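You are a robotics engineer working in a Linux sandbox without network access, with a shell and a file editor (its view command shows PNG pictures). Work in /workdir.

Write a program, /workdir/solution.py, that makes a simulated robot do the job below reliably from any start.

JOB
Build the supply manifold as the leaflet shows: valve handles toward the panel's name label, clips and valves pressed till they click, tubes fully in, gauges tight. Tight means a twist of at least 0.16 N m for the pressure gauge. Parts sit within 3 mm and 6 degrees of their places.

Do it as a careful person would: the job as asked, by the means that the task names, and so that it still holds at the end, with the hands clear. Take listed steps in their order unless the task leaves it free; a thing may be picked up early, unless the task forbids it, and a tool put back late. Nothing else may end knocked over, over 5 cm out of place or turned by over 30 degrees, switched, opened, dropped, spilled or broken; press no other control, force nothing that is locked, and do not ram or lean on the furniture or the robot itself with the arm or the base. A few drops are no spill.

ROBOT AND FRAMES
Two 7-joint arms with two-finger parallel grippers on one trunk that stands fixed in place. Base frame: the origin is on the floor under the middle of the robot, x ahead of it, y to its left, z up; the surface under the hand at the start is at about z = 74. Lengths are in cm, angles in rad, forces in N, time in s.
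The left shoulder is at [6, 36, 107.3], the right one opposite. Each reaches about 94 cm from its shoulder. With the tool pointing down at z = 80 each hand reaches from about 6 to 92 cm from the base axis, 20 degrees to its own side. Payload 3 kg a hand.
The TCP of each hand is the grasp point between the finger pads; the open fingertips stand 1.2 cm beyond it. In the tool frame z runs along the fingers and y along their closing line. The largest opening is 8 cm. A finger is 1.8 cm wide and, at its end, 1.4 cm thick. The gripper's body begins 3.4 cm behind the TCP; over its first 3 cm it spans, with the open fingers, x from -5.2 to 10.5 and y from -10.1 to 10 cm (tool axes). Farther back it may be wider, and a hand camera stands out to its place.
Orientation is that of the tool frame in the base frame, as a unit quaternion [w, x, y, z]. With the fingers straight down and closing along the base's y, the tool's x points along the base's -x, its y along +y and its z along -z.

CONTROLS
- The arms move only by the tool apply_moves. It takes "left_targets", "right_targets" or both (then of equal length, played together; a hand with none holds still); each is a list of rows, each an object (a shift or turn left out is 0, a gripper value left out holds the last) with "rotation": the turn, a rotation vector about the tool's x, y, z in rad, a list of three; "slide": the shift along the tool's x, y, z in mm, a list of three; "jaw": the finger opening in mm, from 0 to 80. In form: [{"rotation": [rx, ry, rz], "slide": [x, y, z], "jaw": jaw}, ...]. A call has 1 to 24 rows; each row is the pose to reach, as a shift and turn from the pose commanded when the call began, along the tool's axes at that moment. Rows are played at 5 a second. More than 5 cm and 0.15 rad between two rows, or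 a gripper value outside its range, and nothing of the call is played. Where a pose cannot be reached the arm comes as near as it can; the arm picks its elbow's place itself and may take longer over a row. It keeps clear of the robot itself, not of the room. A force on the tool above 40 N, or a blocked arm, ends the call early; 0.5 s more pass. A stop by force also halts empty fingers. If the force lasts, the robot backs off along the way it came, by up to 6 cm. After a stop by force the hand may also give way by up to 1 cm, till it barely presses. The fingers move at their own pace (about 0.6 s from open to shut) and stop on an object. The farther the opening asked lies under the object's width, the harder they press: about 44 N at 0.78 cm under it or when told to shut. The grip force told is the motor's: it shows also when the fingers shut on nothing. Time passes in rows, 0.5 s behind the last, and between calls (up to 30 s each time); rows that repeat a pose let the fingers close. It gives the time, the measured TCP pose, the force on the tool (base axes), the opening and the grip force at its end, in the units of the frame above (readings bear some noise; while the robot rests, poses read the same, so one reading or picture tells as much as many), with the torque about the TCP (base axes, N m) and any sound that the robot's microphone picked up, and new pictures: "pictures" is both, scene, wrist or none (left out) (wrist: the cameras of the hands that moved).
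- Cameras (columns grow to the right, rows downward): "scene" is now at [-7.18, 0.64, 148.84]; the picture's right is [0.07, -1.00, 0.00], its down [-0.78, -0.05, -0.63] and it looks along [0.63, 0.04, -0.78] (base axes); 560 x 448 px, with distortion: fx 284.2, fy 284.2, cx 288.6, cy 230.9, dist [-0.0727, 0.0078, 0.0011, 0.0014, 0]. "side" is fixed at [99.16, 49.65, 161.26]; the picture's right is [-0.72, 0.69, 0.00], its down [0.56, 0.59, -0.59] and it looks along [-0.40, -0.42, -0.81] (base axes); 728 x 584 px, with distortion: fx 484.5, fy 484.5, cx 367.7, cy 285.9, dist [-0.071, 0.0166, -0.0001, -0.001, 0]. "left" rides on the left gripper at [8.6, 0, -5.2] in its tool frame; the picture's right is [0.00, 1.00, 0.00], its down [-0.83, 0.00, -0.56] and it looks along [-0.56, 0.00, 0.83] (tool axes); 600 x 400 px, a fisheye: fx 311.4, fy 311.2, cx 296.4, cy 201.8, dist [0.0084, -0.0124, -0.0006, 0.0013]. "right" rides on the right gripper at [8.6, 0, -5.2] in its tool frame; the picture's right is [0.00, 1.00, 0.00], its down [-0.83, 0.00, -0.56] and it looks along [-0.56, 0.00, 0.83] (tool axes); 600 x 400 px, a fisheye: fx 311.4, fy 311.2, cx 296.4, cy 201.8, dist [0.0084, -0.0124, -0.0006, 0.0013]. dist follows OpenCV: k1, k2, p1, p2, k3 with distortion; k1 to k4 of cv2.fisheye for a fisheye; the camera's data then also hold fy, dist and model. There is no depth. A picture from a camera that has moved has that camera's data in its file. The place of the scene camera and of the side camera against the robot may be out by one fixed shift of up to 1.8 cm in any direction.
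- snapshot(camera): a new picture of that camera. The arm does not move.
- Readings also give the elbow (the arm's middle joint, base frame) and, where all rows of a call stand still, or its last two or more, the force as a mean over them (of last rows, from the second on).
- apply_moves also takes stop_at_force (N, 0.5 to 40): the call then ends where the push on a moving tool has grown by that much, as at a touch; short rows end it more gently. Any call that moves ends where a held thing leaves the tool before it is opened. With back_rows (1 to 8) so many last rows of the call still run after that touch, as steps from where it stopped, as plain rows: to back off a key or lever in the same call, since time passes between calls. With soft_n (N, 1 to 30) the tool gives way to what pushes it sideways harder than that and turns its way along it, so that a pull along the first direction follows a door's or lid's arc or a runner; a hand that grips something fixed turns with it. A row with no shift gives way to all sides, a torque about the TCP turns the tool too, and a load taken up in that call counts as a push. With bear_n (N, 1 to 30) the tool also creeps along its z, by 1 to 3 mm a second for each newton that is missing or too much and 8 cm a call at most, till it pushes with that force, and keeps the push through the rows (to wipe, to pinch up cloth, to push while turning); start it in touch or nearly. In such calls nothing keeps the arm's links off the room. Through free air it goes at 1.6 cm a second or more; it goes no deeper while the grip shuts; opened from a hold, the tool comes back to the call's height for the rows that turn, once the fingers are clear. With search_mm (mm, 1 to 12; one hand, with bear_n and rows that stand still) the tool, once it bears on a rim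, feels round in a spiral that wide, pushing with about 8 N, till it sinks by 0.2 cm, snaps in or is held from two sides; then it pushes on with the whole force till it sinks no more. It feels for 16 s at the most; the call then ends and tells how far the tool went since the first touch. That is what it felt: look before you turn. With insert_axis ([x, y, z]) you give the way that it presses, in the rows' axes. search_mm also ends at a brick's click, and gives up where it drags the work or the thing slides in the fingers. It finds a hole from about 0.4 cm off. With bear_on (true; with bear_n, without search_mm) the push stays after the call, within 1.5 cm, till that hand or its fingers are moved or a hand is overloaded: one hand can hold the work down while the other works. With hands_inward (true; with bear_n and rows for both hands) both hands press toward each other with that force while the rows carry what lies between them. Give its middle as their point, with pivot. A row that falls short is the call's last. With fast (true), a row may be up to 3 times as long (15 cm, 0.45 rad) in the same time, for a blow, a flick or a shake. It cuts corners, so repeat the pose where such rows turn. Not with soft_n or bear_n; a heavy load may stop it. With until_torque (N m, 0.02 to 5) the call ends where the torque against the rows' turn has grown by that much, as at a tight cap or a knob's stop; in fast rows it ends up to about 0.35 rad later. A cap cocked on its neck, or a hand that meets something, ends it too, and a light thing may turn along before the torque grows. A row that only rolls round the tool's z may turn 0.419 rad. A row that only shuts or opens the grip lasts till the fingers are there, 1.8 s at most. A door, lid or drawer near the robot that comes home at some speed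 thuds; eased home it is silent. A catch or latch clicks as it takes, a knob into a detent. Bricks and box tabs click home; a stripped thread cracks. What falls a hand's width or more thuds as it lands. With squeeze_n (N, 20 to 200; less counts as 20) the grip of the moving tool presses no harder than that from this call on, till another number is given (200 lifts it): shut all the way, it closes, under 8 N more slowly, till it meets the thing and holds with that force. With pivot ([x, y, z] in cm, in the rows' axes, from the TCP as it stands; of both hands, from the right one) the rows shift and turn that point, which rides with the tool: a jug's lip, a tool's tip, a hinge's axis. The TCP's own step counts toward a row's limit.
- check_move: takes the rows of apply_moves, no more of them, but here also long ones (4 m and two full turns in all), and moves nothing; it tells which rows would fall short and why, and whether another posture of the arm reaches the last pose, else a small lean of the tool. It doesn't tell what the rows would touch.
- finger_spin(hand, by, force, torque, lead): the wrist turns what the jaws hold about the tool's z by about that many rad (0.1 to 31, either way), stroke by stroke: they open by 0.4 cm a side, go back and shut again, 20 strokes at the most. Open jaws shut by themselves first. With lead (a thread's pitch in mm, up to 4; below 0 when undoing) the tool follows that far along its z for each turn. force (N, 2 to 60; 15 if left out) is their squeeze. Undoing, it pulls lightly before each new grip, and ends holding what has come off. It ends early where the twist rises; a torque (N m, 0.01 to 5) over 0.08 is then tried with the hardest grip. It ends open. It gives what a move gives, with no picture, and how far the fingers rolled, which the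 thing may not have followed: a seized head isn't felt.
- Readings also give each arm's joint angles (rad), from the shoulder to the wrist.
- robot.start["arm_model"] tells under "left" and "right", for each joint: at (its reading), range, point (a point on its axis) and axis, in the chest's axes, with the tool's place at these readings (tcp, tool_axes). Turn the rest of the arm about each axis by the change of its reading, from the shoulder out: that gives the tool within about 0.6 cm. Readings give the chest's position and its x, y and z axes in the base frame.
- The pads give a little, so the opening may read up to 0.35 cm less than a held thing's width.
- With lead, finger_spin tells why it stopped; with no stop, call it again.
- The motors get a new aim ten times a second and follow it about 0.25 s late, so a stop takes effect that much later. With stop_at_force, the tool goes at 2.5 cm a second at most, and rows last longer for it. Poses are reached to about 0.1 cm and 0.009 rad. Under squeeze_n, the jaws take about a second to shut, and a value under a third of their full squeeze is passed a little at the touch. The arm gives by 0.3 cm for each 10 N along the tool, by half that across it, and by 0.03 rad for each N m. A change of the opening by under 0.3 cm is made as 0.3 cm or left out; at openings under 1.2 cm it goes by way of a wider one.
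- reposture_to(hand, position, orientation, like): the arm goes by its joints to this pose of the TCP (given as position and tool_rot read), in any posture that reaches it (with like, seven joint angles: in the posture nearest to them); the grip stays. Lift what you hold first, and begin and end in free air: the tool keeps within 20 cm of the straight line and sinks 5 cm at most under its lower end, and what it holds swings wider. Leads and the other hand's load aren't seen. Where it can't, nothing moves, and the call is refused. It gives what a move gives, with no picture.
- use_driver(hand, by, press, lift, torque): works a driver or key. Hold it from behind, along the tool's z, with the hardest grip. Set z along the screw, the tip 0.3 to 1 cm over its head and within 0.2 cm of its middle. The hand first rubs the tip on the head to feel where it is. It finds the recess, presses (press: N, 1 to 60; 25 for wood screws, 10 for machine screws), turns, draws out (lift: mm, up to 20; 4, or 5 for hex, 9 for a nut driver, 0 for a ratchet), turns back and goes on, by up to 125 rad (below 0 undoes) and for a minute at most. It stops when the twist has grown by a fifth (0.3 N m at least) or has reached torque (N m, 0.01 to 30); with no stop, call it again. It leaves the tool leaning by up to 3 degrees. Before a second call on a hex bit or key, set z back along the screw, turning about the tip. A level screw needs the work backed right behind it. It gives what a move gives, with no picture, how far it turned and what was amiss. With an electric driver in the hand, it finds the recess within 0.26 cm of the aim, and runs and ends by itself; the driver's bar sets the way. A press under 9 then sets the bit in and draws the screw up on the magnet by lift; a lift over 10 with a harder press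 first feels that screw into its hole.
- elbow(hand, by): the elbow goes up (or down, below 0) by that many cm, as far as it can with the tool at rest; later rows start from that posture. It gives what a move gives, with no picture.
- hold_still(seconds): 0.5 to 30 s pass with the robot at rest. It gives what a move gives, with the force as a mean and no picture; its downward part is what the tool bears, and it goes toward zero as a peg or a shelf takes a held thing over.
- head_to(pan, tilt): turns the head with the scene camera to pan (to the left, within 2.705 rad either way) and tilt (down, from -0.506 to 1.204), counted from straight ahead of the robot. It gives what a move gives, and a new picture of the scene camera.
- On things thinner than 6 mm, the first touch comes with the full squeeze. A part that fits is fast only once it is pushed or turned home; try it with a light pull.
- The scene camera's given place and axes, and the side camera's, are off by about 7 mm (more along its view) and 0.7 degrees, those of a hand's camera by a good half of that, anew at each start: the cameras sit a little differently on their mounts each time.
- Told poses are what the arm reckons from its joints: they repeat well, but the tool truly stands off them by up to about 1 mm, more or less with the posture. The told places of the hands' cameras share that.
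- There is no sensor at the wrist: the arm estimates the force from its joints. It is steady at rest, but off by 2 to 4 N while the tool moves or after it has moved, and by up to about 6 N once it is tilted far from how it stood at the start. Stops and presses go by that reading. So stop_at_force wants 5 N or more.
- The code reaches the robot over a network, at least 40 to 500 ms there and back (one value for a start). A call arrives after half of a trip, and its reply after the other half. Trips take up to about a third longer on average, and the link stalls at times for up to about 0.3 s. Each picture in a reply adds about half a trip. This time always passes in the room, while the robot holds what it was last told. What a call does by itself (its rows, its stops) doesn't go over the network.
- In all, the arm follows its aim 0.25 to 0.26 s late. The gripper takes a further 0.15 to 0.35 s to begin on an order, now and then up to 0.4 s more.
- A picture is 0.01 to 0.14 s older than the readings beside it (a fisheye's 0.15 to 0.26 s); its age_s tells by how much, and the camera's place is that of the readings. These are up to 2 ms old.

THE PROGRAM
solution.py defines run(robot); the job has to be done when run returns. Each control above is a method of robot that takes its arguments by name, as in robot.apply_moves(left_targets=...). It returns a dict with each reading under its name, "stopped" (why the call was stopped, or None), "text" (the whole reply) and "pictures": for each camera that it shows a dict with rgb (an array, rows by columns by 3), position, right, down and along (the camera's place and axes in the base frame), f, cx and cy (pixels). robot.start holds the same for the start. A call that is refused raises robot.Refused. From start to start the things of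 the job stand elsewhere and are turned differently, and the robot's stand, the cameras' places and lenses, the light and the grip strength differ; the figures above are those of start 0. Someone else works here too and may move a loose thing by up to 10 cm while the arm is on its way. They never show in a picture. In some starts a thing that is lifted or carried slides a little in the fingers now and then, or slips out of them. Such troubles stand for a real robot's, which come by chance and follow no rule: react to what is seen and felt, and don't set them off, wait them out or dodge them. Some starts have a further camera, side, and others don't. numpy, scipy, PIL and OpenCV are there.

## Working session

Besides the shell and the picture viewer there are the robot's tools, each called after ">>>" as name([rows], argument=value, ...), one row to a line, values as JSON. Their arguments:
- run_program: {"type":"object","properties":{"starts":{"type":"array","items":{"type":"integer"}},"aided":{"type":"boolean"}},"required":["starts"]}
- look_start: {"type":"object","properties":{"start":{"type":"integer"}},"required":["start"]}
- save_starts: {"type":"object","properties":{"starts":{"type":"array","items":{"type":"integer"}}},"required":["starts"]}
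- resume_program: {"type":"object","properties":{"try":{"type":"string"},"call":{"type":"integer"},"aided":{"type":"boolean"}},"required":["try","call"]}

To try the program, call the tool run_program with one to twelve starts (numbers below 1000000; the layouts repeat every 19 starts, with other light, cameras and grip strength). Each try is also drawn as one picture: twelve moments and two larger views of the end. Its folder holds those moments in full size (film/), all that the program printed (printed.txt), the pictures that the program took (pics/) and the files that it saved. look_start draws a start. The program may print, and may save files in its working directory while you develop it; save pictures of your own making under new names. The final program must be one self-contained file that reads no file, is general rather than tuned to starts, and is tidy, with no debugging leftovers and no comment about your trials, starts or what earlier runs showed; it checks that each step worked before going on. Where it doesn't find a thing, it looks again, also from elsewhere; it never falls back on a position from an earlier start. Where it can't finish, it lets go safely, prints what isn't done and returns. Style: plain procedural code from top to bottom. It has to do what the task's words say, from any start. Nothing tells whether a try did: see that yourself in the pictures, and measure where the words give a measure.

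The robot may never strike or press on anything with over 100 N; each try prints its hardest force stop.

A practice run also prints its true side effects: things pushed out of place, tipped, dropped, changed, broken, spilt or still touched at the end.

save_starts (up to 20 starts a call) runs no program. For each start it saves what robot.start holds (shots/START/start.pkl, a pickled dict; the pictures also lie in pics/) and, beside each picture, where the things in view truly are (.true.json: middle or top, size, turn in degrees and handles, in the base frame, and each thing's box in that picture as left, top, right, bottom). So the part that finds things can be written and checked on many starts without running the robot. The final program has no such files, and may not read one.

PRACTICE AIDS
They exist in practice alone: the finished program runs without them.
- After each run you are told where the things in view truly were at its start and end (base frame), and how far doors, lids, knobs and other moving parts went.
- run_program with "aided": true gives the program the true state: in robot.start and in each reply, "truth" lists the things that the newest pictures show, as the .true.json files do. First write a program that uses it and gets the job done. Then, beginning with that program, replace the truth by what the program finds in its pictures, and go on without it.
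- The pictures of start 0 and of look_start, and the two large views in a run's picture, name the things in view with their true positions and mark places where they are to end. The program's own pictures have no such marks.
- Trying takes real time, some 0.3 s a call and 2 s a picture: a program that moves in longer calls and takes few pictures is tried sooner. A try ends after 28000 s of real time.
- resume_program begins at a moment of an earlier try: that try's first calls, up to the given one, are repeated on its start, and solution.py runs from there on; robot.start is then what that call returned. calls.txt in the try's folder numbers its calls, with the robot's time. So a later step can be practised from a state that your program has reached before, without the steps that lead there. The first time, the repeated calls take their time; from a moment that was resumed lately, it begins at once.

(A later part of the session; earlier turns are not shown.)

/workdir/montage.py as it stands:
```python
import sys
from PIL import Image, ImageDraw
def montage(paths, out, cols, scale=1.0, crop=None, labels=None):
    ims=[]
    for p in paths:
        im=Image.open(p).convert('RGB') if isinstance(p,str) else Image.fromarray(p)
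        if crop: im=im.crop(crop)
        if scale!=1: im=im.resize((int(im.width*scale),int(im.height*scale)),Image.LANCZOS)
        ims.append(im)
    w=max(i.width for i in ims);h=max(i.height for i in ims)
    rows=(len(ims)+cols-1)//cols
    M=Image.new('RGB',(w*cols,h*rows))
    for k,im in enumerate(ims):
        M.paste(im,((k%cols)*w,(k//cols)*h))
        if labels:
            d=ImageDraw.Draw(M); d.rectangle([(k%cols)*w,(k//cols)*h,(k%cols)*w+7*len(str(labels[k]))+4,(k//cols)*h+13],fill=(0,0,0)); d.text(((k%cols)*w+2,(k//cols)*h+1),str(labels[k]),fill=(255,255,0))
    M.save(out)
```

>>> run_program(starts=[3], aided=true)

```text
start 3: the program ran to its end; ended at 131 s after 48 calls; force stops 0; side effects: none; picture: runs/004_start3/film.png
truly, at the start (base frame, cm): manifold panel middle [58.1, 3.0, 77.4], turned -90.0 degrees; red ended header middle [59.7, 47.3, 77.5], turned 8.0 degrees; red tube middle [46.2, 34.7, 78.6], turned -94.0 degrees; red tube middle [53.2, 34.2, 78.6], turned -94.0 degrees; red tube middle [60.2, 33.7, 78.6], turned -94.0 degrees; blue ended header middle [57.0, -36.8, 77.5], turned 0.0 degrees; blue tube middle [46.5, -24.0, 78.6], turned -90.0 degrees; blue tube middle [53.5, -24.0, 78.6], turned -90.0 degrees; blue tube middle [60.5, -24.0, 78.6], turned -90.0 degrees; red handled valve middle [40.7, 34.7, 75.4], turned 16.0 degrees; red handled valve middle [53.0, 40.2, 77.8], turned -94.0 degrees; red handled valve middle [60.0, 39.7, 77.8], turned -94.0 degrees; pressure gauge middle [71.7, 38.1, 77.0], turned 85.0 degrees; bracket clip middle [46.5, 26.0, 75.3], turned 144.0 degrees; bracket clip middle [68.5, 30.1, 75.5], turned 120.0 degrees; blue handled valve middle [42.4, -30.8,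 76.1], turned -72.0 degrees
truly, at the end (base frame, cm): manifold panel middle [58.1, 3.0, 77.4], turned -90.0 degrees; red ended header middle [59.7, 47.3, 77.5], turned 8.0 degrees; red tube middle [46.2, 34.7, 78.6], turned -94.0 degrees; red tube middle [53.2, 34.2, 78.6], turned -94.0 degrees; red tube middle [60.2, 33.7, 78.6], turned -94.0 degrees; blue ended header middle [57.0, -36.8, 77.5], turned 0.0 degrees; blue tube middle [46.5, -24.0, 78.6], turned -90.0 degrees; blue tube middle [53.5, -24.0, 78.6], turned -90.0 degrees; blue tube middle [60.5, -24.0, 78.6], turned -90.0 degrees; red handled valve middle [40.7, 34.7, 75.4], turned 16.0 degrees; red handled valve middle [53.0, 40.2, 77.8], turned -94.0 degrees; red handled valve middle [60.0, 39.7, 77.8], turned -94.0 degrees; pressure gauge middle [71.7, 38.1, 77.0], turned 85.0 degrees; bracket clip middle [46.5, 26.0, 75.3], turned 144.0 degrees; bracket clip middle [68.5, 30.1, 75.5], turned 120.0 degrees; blue handled valve middle [42.4, -30.8, 76.1], turned -72.0 degrees
1.2], 'yaw': 144.0, 'tilt': 15, 'foot_top_z': [74.0, 76.7]}, {'name': 'bracket clip', 'centre': [68.5, 30.1, 75.5], 'size': [1.8, 5.8, 1.2], 'yaw': 120.0, 'tilt': 0, 'foot_top_z': [74.9, 76.1]}, {'name': 'blue handled valve', 'centre': [42.4, -30.8, 76.1], 'size': [2.8, 4.1, 5.9], 'yaw': -72.0, 'tilt': 90, 'foot_top_z': [74.1, 78.1]}]
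[{'name': 'manifold panel', 'centre': [58.1, 3.0, 77.4], 'size': [33.0, 19.0, 6.7], 'yaw': -90.0, 'tilt': 0, 'foot_top_z': [74.0, 80.7]}, {'name': 'red ended header', 'centre': [59.7, 47.3, 77.5], 'size': [28.0, 3.0, 5.3], 'yaw': 8.0, 'tilt': 0, 'foot_top_z': [74.9, 80.2]}, {'name': 'red tube', 'centre': [46.2, 34.7, 78.6], 'size': [1.6, 1.6, 7.5], 'yaw': -94.0, 'tilt': 0, 'foot_top_z': [74.9, 82.4]}, {'name': 'red tube', 'centre': [53.2, 34.2, 78.6], 'size': [1.6, 1.6, 7.5], 'yaw': -94.0, 'tilt': 0, 'foot_top_z': [74.9, 82.4]}, {'name': 'red tube', 'centre': [60.2, 33.7, 78.6], 'size': [1.6, 1.6, 7.5], 'yaw': -94.0, 'tilt': 0, 'foot_top_z': [74.9, 82.4]}, {'name': 'blue ended header', 'centre': [57.0, -36.8, 77.5], 'size': [28.0, 3.0, 5.3], 'yaw': 0.0, 'tilt': 0, 'foot_top_z': [74.9, 80.2]}, {'name': 'blue tube', 'centre': [46.5, -24.0, 78.6], 'size': [1.6, 1.6, 7.5], 'yaw': -90.0, 'tilt': 0, 'foot_top_z': [74.9, 82.4]}, {'name': 'blue tube', 'centre': [53.5, -24.0, 78.6], 'size': [1.6, 1.6, 7.5], 'yaw': -90.0, 'tilt': 0, 'foot_top_z': [74.9, 82.4]}, {'name': 'blue tube', 'centre': [60.5, -24.0, 78.6], 'size': [1.6, 1.6, 7.5], 'yaw': -90.0, 'tilt': 0, 'foot_top_z': [74.9, 82.4]}, {'name': 'red handled valve', 'centre': [40.7, 34.7, 75.4], 'size': [2.8, 4.1, 5.9], 'yaw': 16.0, 'tilt': 90, 'foot_top_z': [74.0, 76.8]}, {'name': 'red handled valve', 'centre': [53.0, 40.2, 77.8], 'size': [2.8, 4.1, 5.9], 'yaw': -94.0, 'tilt': 0, 'foot_top_z': [74.9, 80.8]}, {'name': 'red handled valve', 'centre': [60.0, 39.7, 77.8], 'size': [2.8, 4.1, 5.9], 'yaw': -94.0, 'tilt': 0, 'foot_top_z': [74.9, 80.8]}, {'name': 'pressure gauge', 'centre': [71.7, 38.1, 77.0], 'size': [4.2, 4.2, 4.3], 'yaw': 85.0, 'tilt': 0, 'foot_top_z': [74.9, 79.2]}, {'name': 'bracket clip', 'centre': [46.5, 26.0, 75.3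], 'size': [1.8, 5.8, 1.2], 'yaw': 144.0, 'tilt': 15, 'foot_top_z': [74.0, 76.7]}, {'name': 'bracket clip', 'centre': [68.5, 30.1, 75.5], 'size': [1.8, 5.8, 1.2], 'yaw': 120.0, 'tilt': 0, 'foot_top_z': [74.9, 76.1]}, {'name': 'blue handled valve', 'centre': [42.4, -30.8, 76.1], 'size': [2.8, 4.1, 5.9], 'yaw': -72.0, 'tilt': 90, 'foot_top_z': [74.1, 78.1]}]
```

```bash
cd /workdir; ls runs/004_start3/pics/*.png | xargs -n1 basename | tr '\n' ' '; cat > mv.py <<'EOF'
import sys,glob,os
from montage import *
import numpy as np
# usage: mv.py run cols scale nums...
run=glob.glob(f'runs/{int(sys.argv[1]):03d}_*')[0]
cols=int(sys.argv[2]); sc=float(sys.argv[3])
fs=[]
for a in sys.argv[4:]:
    if '-' in a:
        lo,hi=map(int,a.split('-'))
        for k in range(lo,hi+1): fs+=[f for f in sorted(glob.glob(f'{run}/pics/{k:03d}_*.png')) if 'side' not in f and 'scene' not in f]
    else: fs+=sorted(glob.glob(f'{run}/pics/{a}*.png'))
ims=[np.array(Image.open(f).convert('RGB'))[::-1,::-1].copy() if ('left' in f or 'right' in f) else np.array(Image.open(f).convert('RGB')) for f in fs]
montage(ims,'v/a.png',cols,sc,labels=[os.path.basename(f) for f in fs])
EOF
python3 mv.py 4 2 1.6 3-4 6-14
```

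```text
000_left.png 000_right.png 000_scene.png 000_side.png 003_right.png 005_right.png 007_right.png 009_right.png 010_right.png 013_right.png 016_right.png 018_right.png 021_right.png 024_right.png 026_right.png 028_right.png 029_right.png 031_right.png 032_right.png 033_right.png 035_right.png 037_right.png 039_right.png 040_right.png 042_right.png 046_left.png 048_left.png 049_left.png 051_left.png 052_left.png 055_left.png 056_left.png 058_left.png 059_left.png 062_left.png 063_left.png 065_left.png 066_left.png 
```

View /workdir/v/a.png

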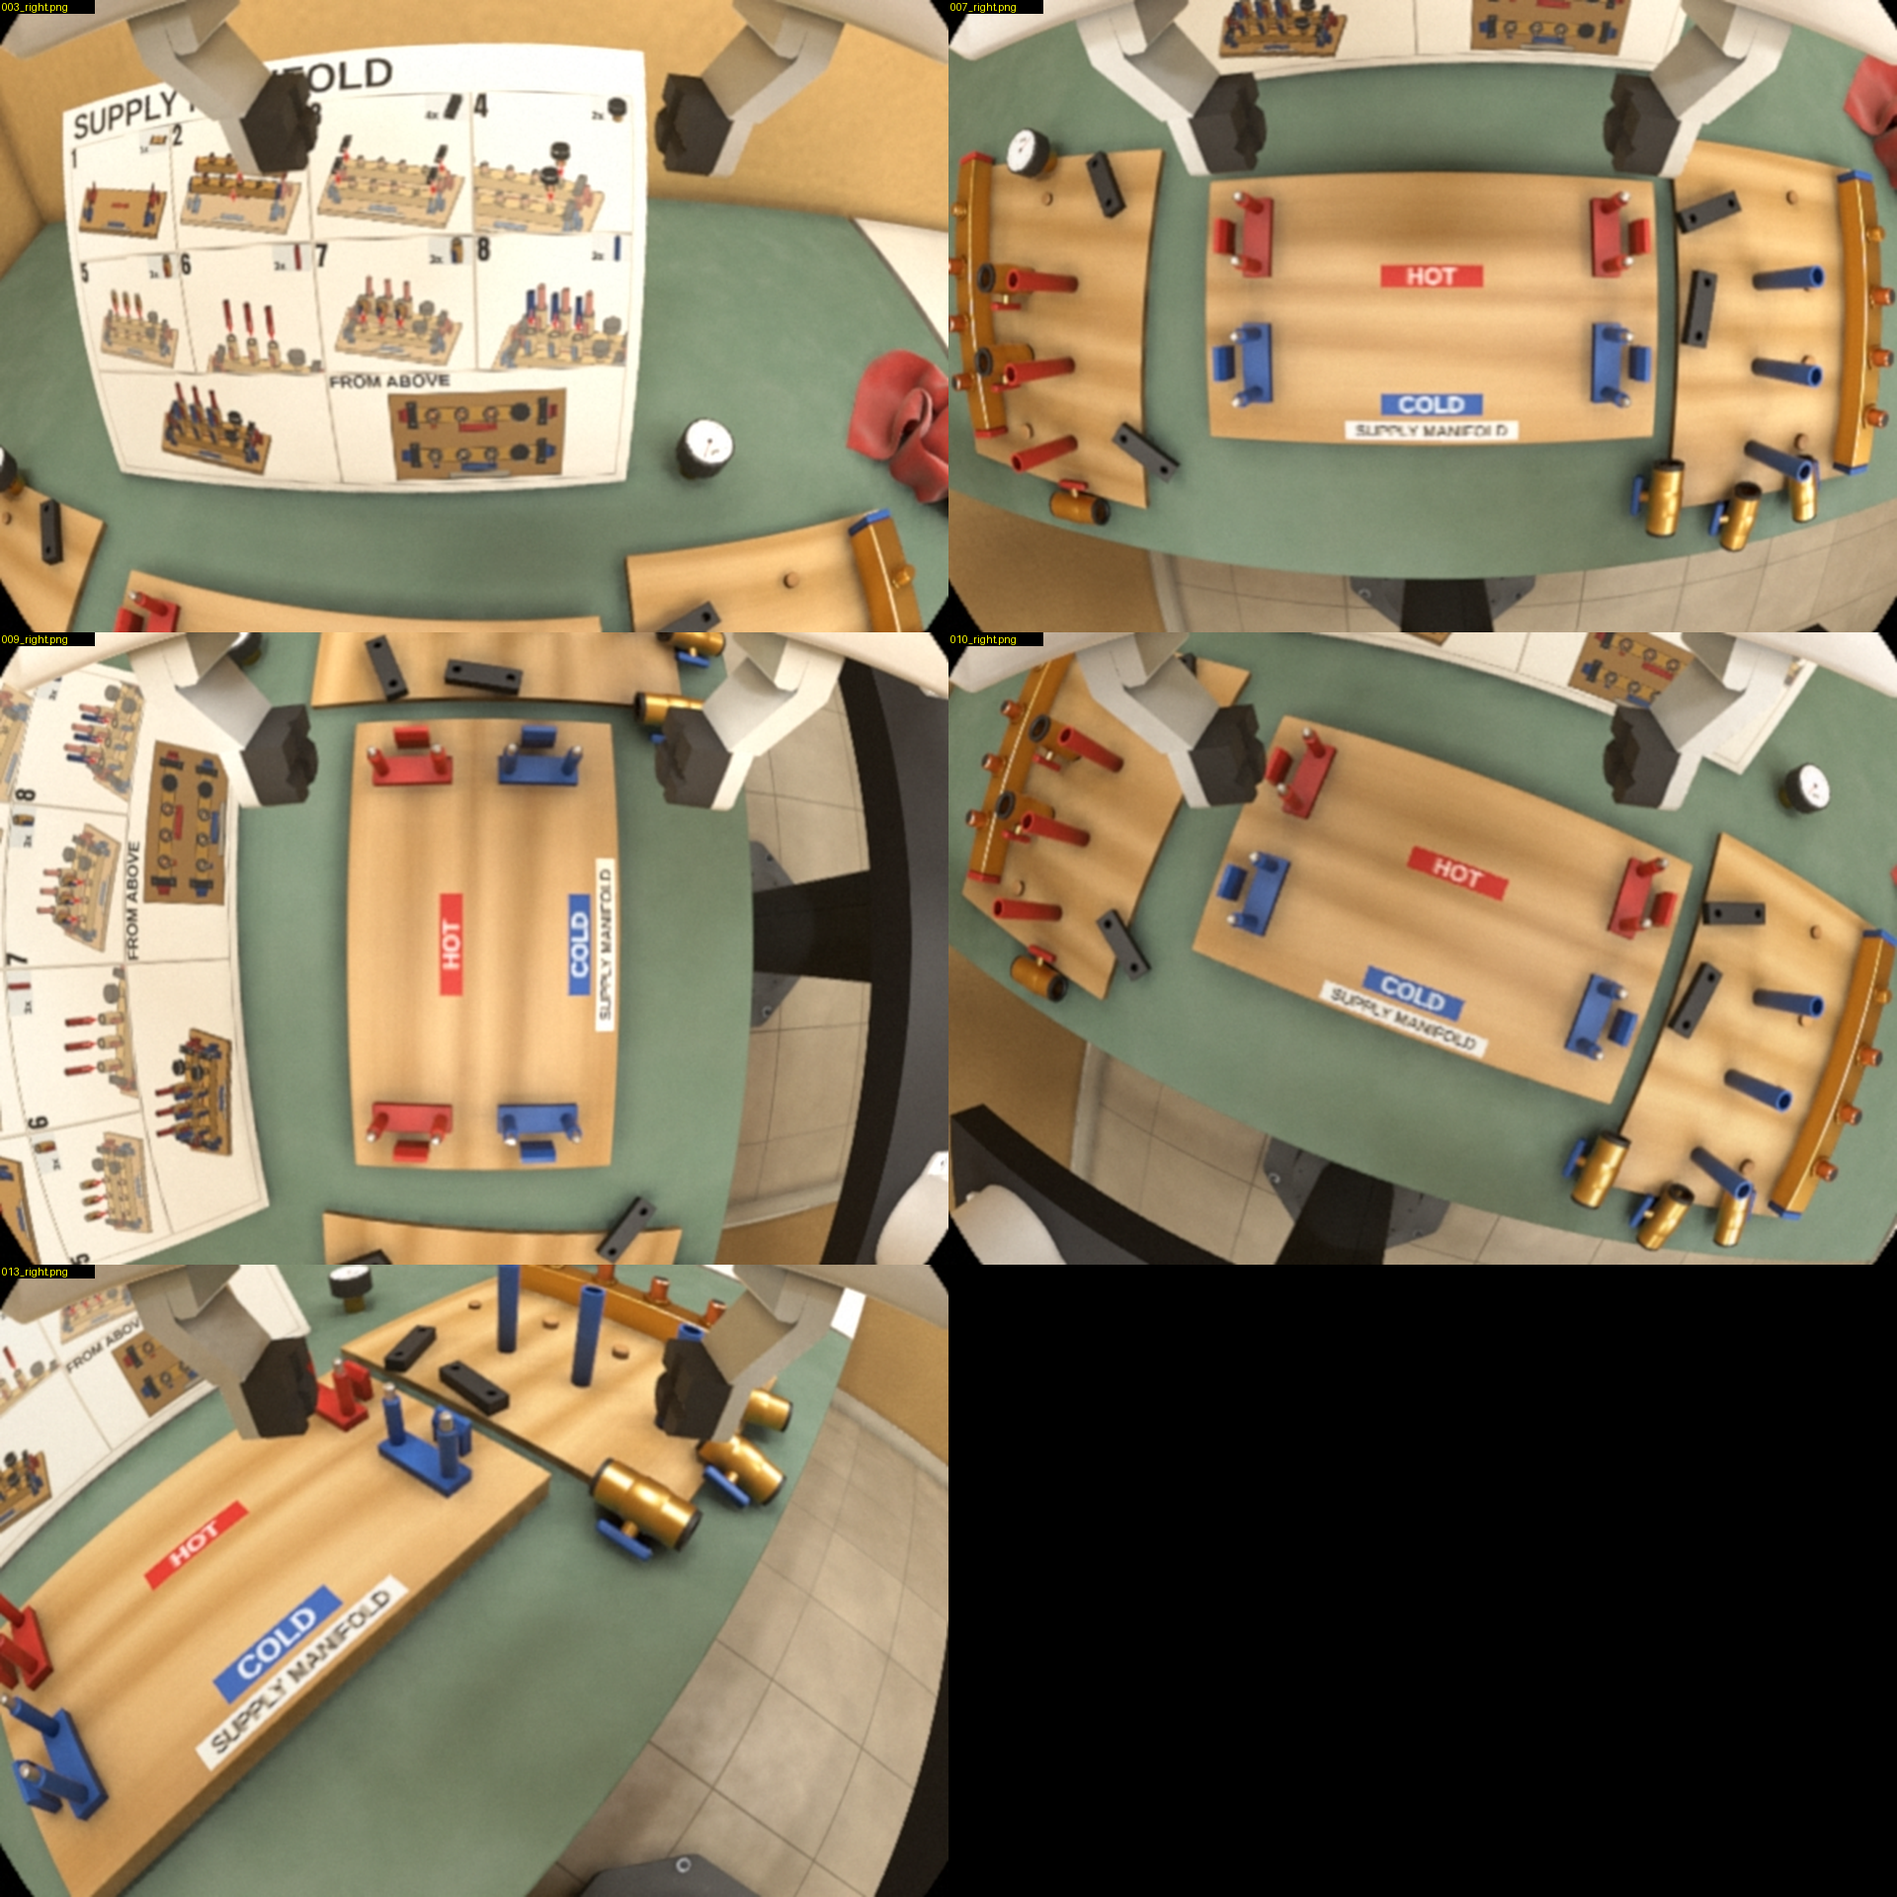

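```bash
cd /workdir; python3 - <<'EOF'
import json,glob,numpy as np
for f in sorted(glob.glob('runs/004_start3/pics/*t.json')):
    d=json.load(open(f)); r=d['right']
    print(f[-14:],d['position'],'az',round(np.arctan2(-r[0],r[1]),2),'tilt',round(np.arccos(-d['along'][2]),2))
EOF
head -20 runs/004_start3/calls.txt; ls runs/004_start3/pics | head -20; grep -c STOP runs/004_start3/printed.txt
```

```text
/000_left.json [55.34, 25.68, 109.66] az 0.0 tilt 0.6
000_right.json [46.76, -22.85, 105.39] az 0.0 tilt 0.6
003_right.json [62.51, -5.98, 107.35] az 0.0 tilt 0.8
005_right.json [62.52, 10.03, 107.38] az 0.0 tilt 0.79
007_right.json [58.03, 2.98, 109.05] az 0.0 tilt 0.0
009_right.json [58.07, 3.06, 109.05] az -1.57 tilt 0.0
010_right.json [55.09, 2.96, 108.99] az 0.35 tilt 0.0
013_right.json [38.53, 3.53, 94.52] az -0.85 tilt 0.6
016_right.json [46.1, -4.93, 98.05] az -0.85 tilt 0.0
018_right.json [35.45, -8.86, 94.5] az 0.36 tilt 0.6
021_right.json [53.1, 3.43, 94.56] az -2.23 tilt 0.6
024_right.json [53.52, 4.06, 96.22] az -2.23 tilt 0.65
026_right.json [25.16, -31.23, 96.65] az -0.66 tilt 0.25
028_right.json [21.64, -28.17, 95.68] az -0.65 tilt 0.31
029_right.json [40.48, -24.26, 93.65] az -2.12 tilt 0.51
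031_right.json [34.66, -34.56, 94.51] az -2.11 tilt 0.44
032_right.json [42.67, -18.18, 90.65] az -2.12 tilt 0.73
033_right.json [44.32, -28.49, 86.19] az -2.11 tilt 0.51
035_right.json [33.8, -22.01, 91.46] az -2.11 tilt 0.52
037_right.json [28.88, -20.28, 94.88] az -0.65 tilt 0.49
039_right.json [19.79, -13.85, 96.08] az -0.65 tilt 0.31
040_right.json [34.62, -10.68, 94.54] az -2.11 tilt 0.51
042_right.json [18.69, -21.67, 92.55] az 0.2 tilt 0.67
/046_left.json [55.85, 39.84, 97.95] az 0.0 tilt 0.0
/048_left.json [44.59, 39.88, 94.42] az 0.0 tilt 0.6
/049_left.json [55.94, 28.52, 94.39] az 1.57 tilt 0.6
/051_left.json [56.0, 24.25, 90.38] az 1.57 tilt 0.9
/052_left.json [51.87, 50.46, 94.46] az -1.2 tilt 0.6
/055_left.json [69.6, 35.62, 95.46] az -0.06 tilt 0.03
/056_left.json [58.89, 36.11, 91.86] az -0.05 tilt 0.62
/058_left.json [69.06, 24.84, 92.38] az 1.52 tilt 0.58
/059_left.json [66.28, 45.8, 91.89] az -1.25 tilt 0.62
/062_left.json [41.37, 32.13, 94.93] az -0.05 tilt 0.03
/063_left.json [30.75, 32.61, 91.29] az -0.05 tilt 0.62
/065_left.json [40.94, 21.29, 91.7] az 1.52 tilt 0.59
/066_left.json [38.1, 42.31, 91.32] az -1.25 tilt 0.62
1 1.9 s apply_moves
2 4.5 s apply_moves
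3 7.0 s apply_moves
4 9.1 s apply_moves
5 11.0 s apply_moves
6 13.3 s apply_moves
7 17.3 s apply_moves
8 21.3 s apply_moves
9 22.3 s apply_moves
10 25.9 s apply_moves
11 26.9 s apply_moves
12 28.9 s apply_moves
13 30.0 s apply_moves
14 33.3 s apply_moves
15 34.3 s apply_moves
16 40.4 s apply_moves
17 42.1 s apply_moves
18 43.0 s apply_moves
19 44.4 s apply_moves
20 48.3 s apply_moves
000_left.json
000_left.png
000_right.json
000_right.png
000_scene.json
000_scene.png
000_side.json
000_side.png
003_right.json
003_right.png
005_right.json
005_right.png
007_right.json
007_right.png
009_right.json
009_right.png
010_right.json
010_right.png
013_right.json
013_right.png
0
```

```bash
cd /workdir; python3 mv.py 4 2 1.6 032 033 049 051 056 066
```

```text
(no output)
```

View /workdir/v/a.png

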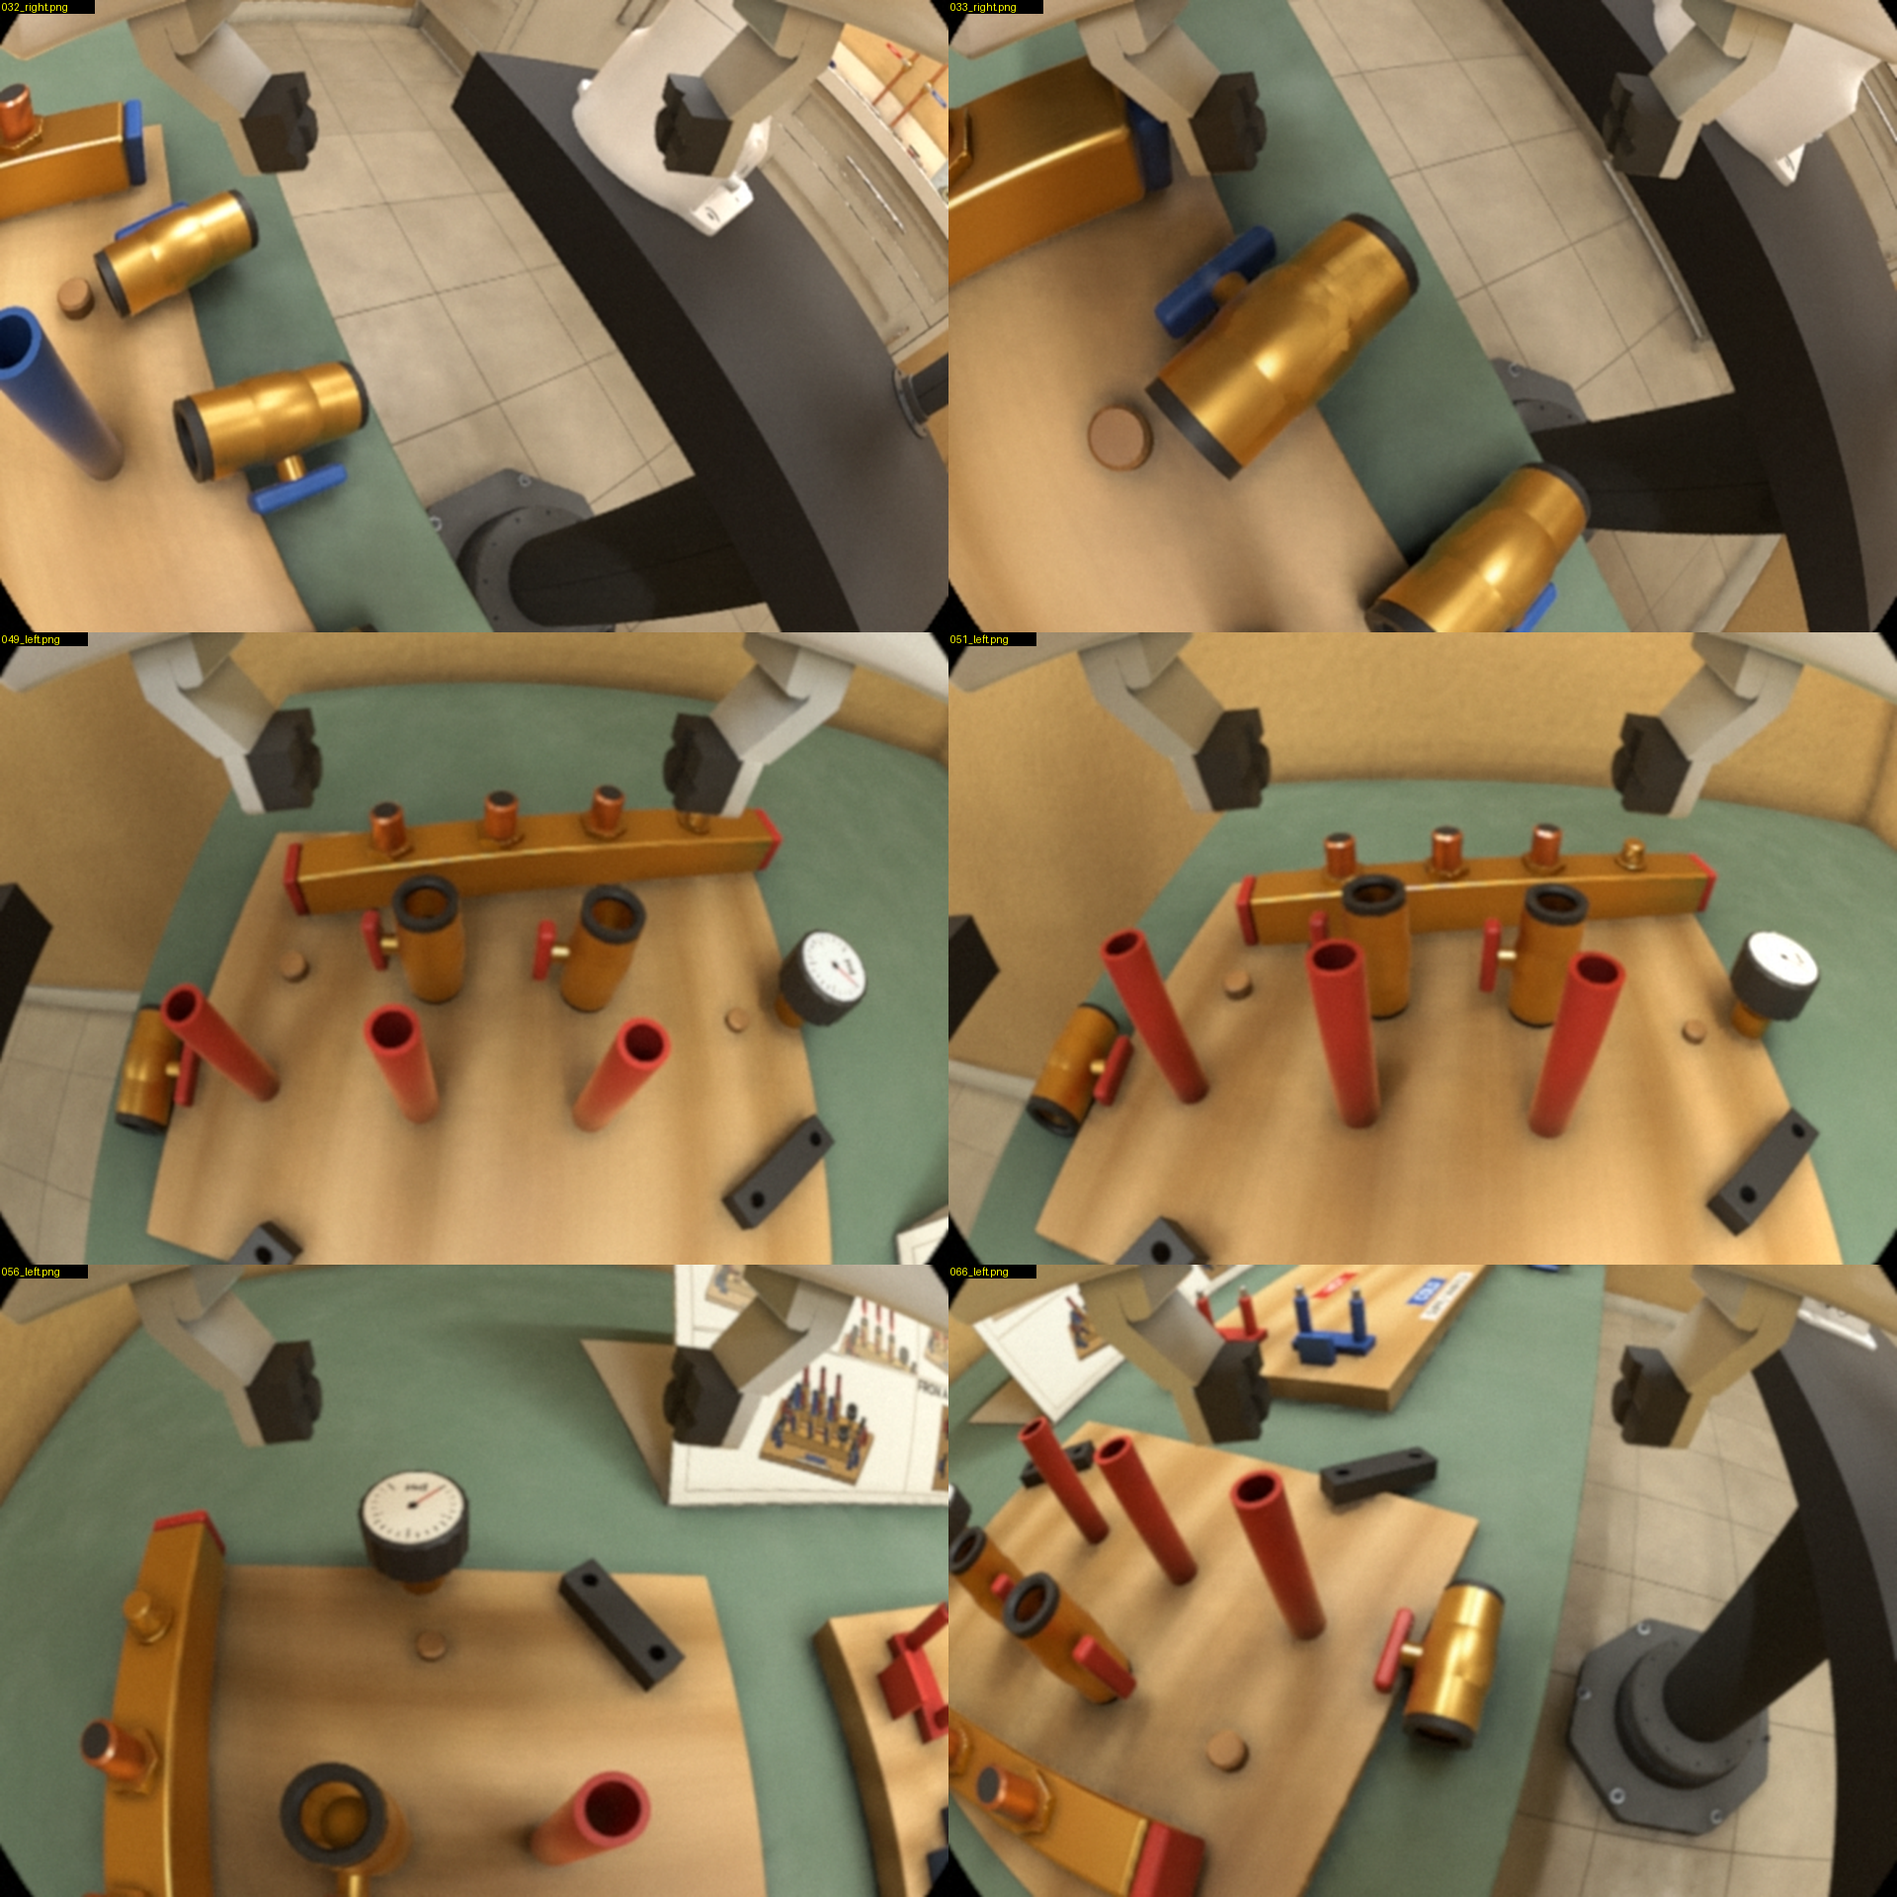

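```bash
cd /workdir; cat > base.py <<'EOF'
import time, math, pickle
import numpy as np, cv2
from scipy.spatial.transform import Rotation as Rot

CAM_POS = np.array([8.6, 0.0, -5.2])
CAM_R = np.array([[0,1,0],[-0.8265,0,-0.5630],[-0.5630,0,0.8265]]).T
class S: pass
st = S()
LOG=[]
def quat_R(q):
    return Rot.from_quat([q[1], q[2], q[3], q[0]]).as_matrix()
def R_quat(R):
    q = Rot.from_matrix(R).as_quat()
    return [float(q[3]), float(q[0]), float(q[1]), float(q[2])]
def Rz(a): return Rot.from_rotvec([0,0,a]).as_matrix()
def Ry(a): return Rot.from_rotvec([0,a,0]).as_matrix()
def Rx(a): return Rot.from_rotvec([a,0,0]).as_matrix()
DOWN = np.diag([-1.0, 1.0, -1.0])

def init(robot):
    st.robot = robot
    st.r = robot.start
    LOG.append(('start',{k:v for k,v in st.r.items() if k!='pictures'}))
def pose(h):
    return np.array(st.r[h+'_position'], float), quat_R(st.r[h+'_tool_rot'])
def rows_to(h,p,R,step=4.0,astep=0.13):
    p0, R0 = pose(h)
    rv = Rot.from_matrix(R0.T @ R).as_rotvec()
    d = R0.T @ (p - p0)
    n = max(1, int(math.ceil(max(np.linalg.norm(d)/step, np.linalg.norm(rv)/astep))))
    return [{'rotation': list(map(float, rv*i/n)), 'slide': list(map(float, d*10*i/n))} for i in range(1,n+1)]
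def move(h, p, R, jaw=None, step=4.0, astep=0.13, pictures=None, hold=0, **kw):
    p=np.array(p,float)
    for _ in range(4):
        rows=rows_to(h,p,R,step,astep)
        last=len(rows)<=24-hold
        rows=rows[:24-hold]
        if jaw is not None:
            for row in rows: row['jaw']=float(jaw)
        if last: rows += [rows[-1]]*hold
        a = dict(kw); a[h+'_targets'] = rows
        if pictures and last: a['pictures'] = pictures
        st.r = st.robot.apply_moves(**a)
        LOG.append((h,{k:v for k,v in st.r.items() if k!='pictures'}))
        if st.r['stopped']:
            print('STOPPED', st.r['stopped'])
            return False
        if last:
            p1,R1=pose(h)
            e=np.linalg.norm(p1-p); ea=np.linalg.norm(Rot.from_matrix(R1.T@R).as_rotvec())
            if e>0.5 or ea>0.03:
                print('SHORT',h,p,e,ea,[l for l in st.r['text'].split('\n') if not l.startswith(('left_','right_','chest','head','clock'))])
                return False
            return True
def look(h, target, dist, az, tilt, pictures='wrist',**kw):
    R = Rz(az) @ Ry(0.598 - tilt) @ DOWN
    along = R @ CAM_R[:,2]
    p = np.array(target,float) - along*dist - R @ CAM_POS
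    return move(h, p, R, pictures=pictures, hold=2,**kw)
def up(h,z=100):
    p,R=pose(h); move(h,[p[0],p[1],max(z,p[2])],R)
def save():
    pickle.dump(LOG,open('log.pkl','wb'))
EOF
cat > e1.py <<'EOF'
def frame(z,x):
    z=np.array(z,float);z/=np.linalg.norm(z);x=np.array(x,float);x-=z*(x@z);x/=np.linalg.norm(x)
    return np.array([x,np.cross(z,x),z]).T
def run(robot):
    init(robot)
    for tgt,R in (([95,10,90],DOWN),([60,0,100],Rz(2.5)@DOWN),([60,0,100],Rz(-2.5)@DOWN),([55,25,100],DOWN)):
        c=robot.check_move(right_targets=rows_to('right',np.array(tgt,float),R,20,0.8))
        print({k:v for k,v in c.items() if k!='pictures'})
    # right hand as the model, left camera looking at it horizontally
    move('right',[48,-8,102],DOWN)
    RL=Rz(-1.571)@Ry(0.598-1.571)@DOWN
    move('left',[48,25,104],RL)
    for y,z in ((12,110),):
        for az in (0,0.785,1.571,2.356,3.1):
            move('right',[48,-8,102],Rz(az)@DOWN)
            move('left',[48,y,z],RL,pictures='wrist',hold=2)
    move('right',[48,-8,102],Rz(3.1)@DOWN,jaw=20,hold=4)
    move('left',[48,4,104],RL,pictures='wrist',hold=2)
    move('left',[48,12,104],RL)
    move('right',[48,-8,102],Rz(1.571)@DOWN,jaw=20,hold=1)
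    move('left',[48,6,104],RL,pictures='wrist',hold=2)
    move('left',[48,14,104],RL)
    move('right',[48,-8,102],Rz(0)@DOWN,jaw=20,hold=1)
    move('right',[48,-8,102],Rz(-1.571)@DOWN,jaw=20,hold=1)
    move('left',[48,4,104],RL,pictures='wrist',hold=2)
    move('right',[48,-8,102],Rz(-1.571)@DOWN,jaw=80,hold=4)
    move('left',[48,4,104],RL,pictures='wrist',hold=2)
    move('left',[48,20,115],RL,pictures='wrist',hold=2)
    # right hand horizontal, pointing at the left
    move('right',[48,-8,102],Rz(0)@DOWN)
    RR=frame([0,1,0],[-1,0,0])
    move('right',[48,-8,108],RR)
    move('left',[48,8,114],RL,pictures='wrist',hold=2)
    print(st.r['text'])
    # approach face to face
    RL2=frame([0,-1,0],[0,0,1])
    move('left',[48,8,108],RL2,jaw=50)
    move('right',[48,-8,108],RR,jaw=30,hold=3)
    for y in (0,-4,-5.5):
        ok=move('left',[48,y,108],RL2,step=1,pictures='both')
        print(y,ok,st.r['left_position'],st.r['left_wrist_force'])
    save()
EOF
cat base.py e1.py > solution.py
```

```text
(no output)
```

>>> run_program(starts=[3])

```text
start 3: the program ran to its end; ended at 76 s after 37 calls; force stops 0; side effects: none; picture: runs/005_start3/film.png
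truly, at the start (base frame, cm): manifold panel middle [58.1, 3.0, 77.4], turned -90.0 degrees; red ended header middle [59.7, 47.3, 77.5], turned 8.0 degrees; red tube middle [46.2, 34.7, 78.6], turned -94.0 degrees; red tube middle [53.2, 34.2, 78.6], turned -94.0 degrees; red tube middle [60.2, 33.7, 78.6], turned -94.0 degrees; blue ended header middle [57.0, -36.8, 77.5], turned 0.0 degrees; blue tube middle [46.5, -24.0, 78.6], turned -90.0 degrees; blue tube middle [53.5, -24.0, 78.6], turned -90.0 degrees; blue tube middle [60.5, -24.0, 78.6], turned -90.0 degrees; red handled valve middle [40.7, 34.7, 75.4], turned 16.0 degrees; red handled valve middle [53.0, 40.2, 77.8], turned -94.0 degrees; red handled valve middle [60.0, 39.7, 77.8], turned -94.0 degrees; pressure gauge middle [71.7, 38.1, 77.0], turned 85.0 degrees; bracket clip middle [46.5, 26.0, 75.3], turned 144.0 degrees; bracket clip middle [68.5, 30.1, 75.5], turned 120.0 degrees; blue handled valve middle [42.4, -30.8, 76.1], turned -72.0 degrees
truly, at the end (base frame, cm): manifold panel middle [58.1, 3.0, 77.4], turned -90.0 degrees; red ended header middle [59.7, 47.3, 77.5], turned 8.0 degrees; red tube middle [46.2, 34.7, 78.6], turned -94.0 degrees; red tube middle [53.2, 34.2, 78.6], turned -94.0 degrees; red tube middle [60.2, 33.7, 78.6], turned -94.0 degrees; blue ended header middle [57.0, -36.8, 77.5], turned 0.0 degrees; blue tube middle [46.5, -24.0, 78.6], turned -90.0 degrees; blue tube middle [53.5, -24.0, 78.6], turned -90.0 degrees; blue tube middle [60.5, -24.0, 78.6], turned -90.0 degrees; red handled valve middle [40.7, 34.7, 75.4], turned 16.0 degrees; red handled valve middle [53.0, 40.2, 77.8], turned -94.0 degrees; red handled valve middle [60.0, 39.7, 77.8],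 turned -94.0 degrees; pressure gauge middle [71.7, 38.1, 77.0], turned 85.0 degrees; bracket clip middle [46.5, 26.0, 75.3], turned 144.0 degrees; bracket clip middle [68.5, 30.1, 75.5], turned 120.0 degrees; blue handled valve middle [42.4, -30.8, 76.1], turned -72.0 degrees
it does with the tool turned by [0.0, -0.524, 0.0] rad about the base axes)', 'right hand would fall short': 'row 3 (row 3: the arm would meet the other arm; short by 14.8 cm and 0.0 rad; no clear posture reaches the last pose from here; it does with the tool turned by [0.0, -0.524, 0.0] rad about the base axes)'}
clock: 59.0
left_position: [47.98, 7.98, 113.94]
left_tool_rot: [0.33, 0.626, 0.626, -0.329]
left_wrist_force: [-0.2, 1.1, -0.8]
left_mean force: [-0.27, 0.93, -0.65]
left_wrist_torque: [-0.11, 0.13, -0.06]
left_opening: 8.0
left_gripper_force: 0.2
left_joint angles: [0.319, -0.305, 0.031, 2.402, 1.159, 1.018, -1.868]
left_elbow: [4.4, 36.3, 139.9]
right_position: [47.91, -7.91, 108.05]
right_tool_rot: [0.001, -0.004, 0.709, 0.705]
right_wrist_force: [2.7, 1.3, -1.2]
right_mean force: [2.83, 0.99, -1.13]
right_wrist_torque: [0.14, 0.24, 0.11]
right_opening: 7.96
right_gripper_force: 0.1
right_joint angles: [-0.41, -0.072, 0.604, 2.512, 1.74, 1.478, -0.892]
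right_elbow: [12.0, -33.5, 139.28]
left joints allow a turn about the tool's z of: [1.745, -3.84]
chest position: [0.02, -0.03, 107.31]
chest axes: [[1.0, 0.0, 0.0], [0.0, 1.0, 0.0], [0.0, 0.0, 1.0]]
head pan, tilt: [0.051, 0.871]
SHORT left [ 48.   8. 108.] 0.8295782060782428 0.33987896422460506 ['left hand out of reach, approached as far as the arm can: row 1 (row 1: joint 2, 7 at its end (1 is at the shoulder); short by 0.3 cm and 0.105 rad)', "left joints allow a turn about the tool's z of: [0.0, -6.283]"]
SHORT left [ 48.   0. 108.] 6.635374895211273 0.30108849473007415 ['left hand out of reach, approached as far as the arm can: row 2 (row 2: joint 2, 7 at its end (1 is at the shoulder); short by 0.8 cm and 0.035 rad)', "left joints allow a turn about the tool's z of: [0.0, -6.283]"]
0 False [47.85, 6.59, 108.76] [1.1, 0.9, -1.3]
SHORT left [ 48.  -4. 108.] 5.695384095914866 0.17186158001978444 ['left hand out of reach, approached as far as the arm can: row 6 (row 6: joint 2, 7 at its end (1 is at the shoulder); short by 0.9 cm and 0.035 rad)', "left joints allow a turn about the tool's z of: [0.0, -6.283]"]
-4 False [47.74, 1.67, 108.47] [-0.2, 0.9, -1.0]
SHORT left [ 48.   -5.5 108. ] 2.593260495977988 0.06965682688432236 ['left hand out of reach, approached as far as the arm can: row 6 (row 6: joint 2, 7 at its end (1 is at the shoulder); short by 0.8 cm and 0.035 rad)', "left joints allow a turn about the tool's z of: [0.0, -6.283]"]
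-5.5 False [47.75, -2.94, 108.33] [-0.2, 1.2, -0.5]
```

```bash
cd /workdir; head -c 2600 runs/005_start3/printed.txt | grep -o "'text': [^}]*" | cut -c1-420; ls runs/005_start3 ; ls runs/005_start3/pics/*.png | xargs -n1 basename | tr '\n' ' '; python3 mv.py 5 3 1.05 1-31
```

```text
'text': 'right hand would fall short: row 2, 3 (row 2: the arm is stretched; short by 3.3 cm and 0.0 rad; no clear posture reaches the last pose from here)', 'right hand would fall short': 'row 2, 3 (row 2: the arm is stretched; short by 3.3 cm and 0.0 rad; no clear posture reaches the last pose from here)'
'text': 'every row is in reach', 'every row is in reach': ''
'text': 'right hand would fall short: row 4 (row 4: joint 7 at its end (1 is at the shoulder); short by 2.7 cm and 0.279 rad; another posture of the arm reaches the last pose)', 'right hand would fall short': 'row 4 (row 4: joint 7 at its end (1 is at the shoulder); short by 2.7 cm and 0.279 rad; another posture of the arm reaches the last pose)'
'text': 'right hand would fall short: row 3 (row 3: the arm would meet the other arm; short by 14.8 cm and 0.0 rad; no clear posture reaches the last pose from here; it does with the tool turned by [0.0, -0.524, 0.0] rad about the base axes)', 'right hand would fall short': 'row 3 (row 3: the arm would meet the other arm; short by 14.8 cm and 0.0 rad; no clear posture reaches the last pose from here; it does with the
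calls.txt
film
film.png
log.pkl
pics
printed.txt
solution.py
000_left.png 000_right.png 000_scene.png 000_side.png 009_left.png 012_left.png 014_left.png 017_left.png 019_left.png 022_left.png 026_left.png 032_left.png 034_left.png 035_left.png 040_left.png 045_left.png 045_scene.png 046_left.png 046_scene.png 047_left.png 047_scene.png 
```

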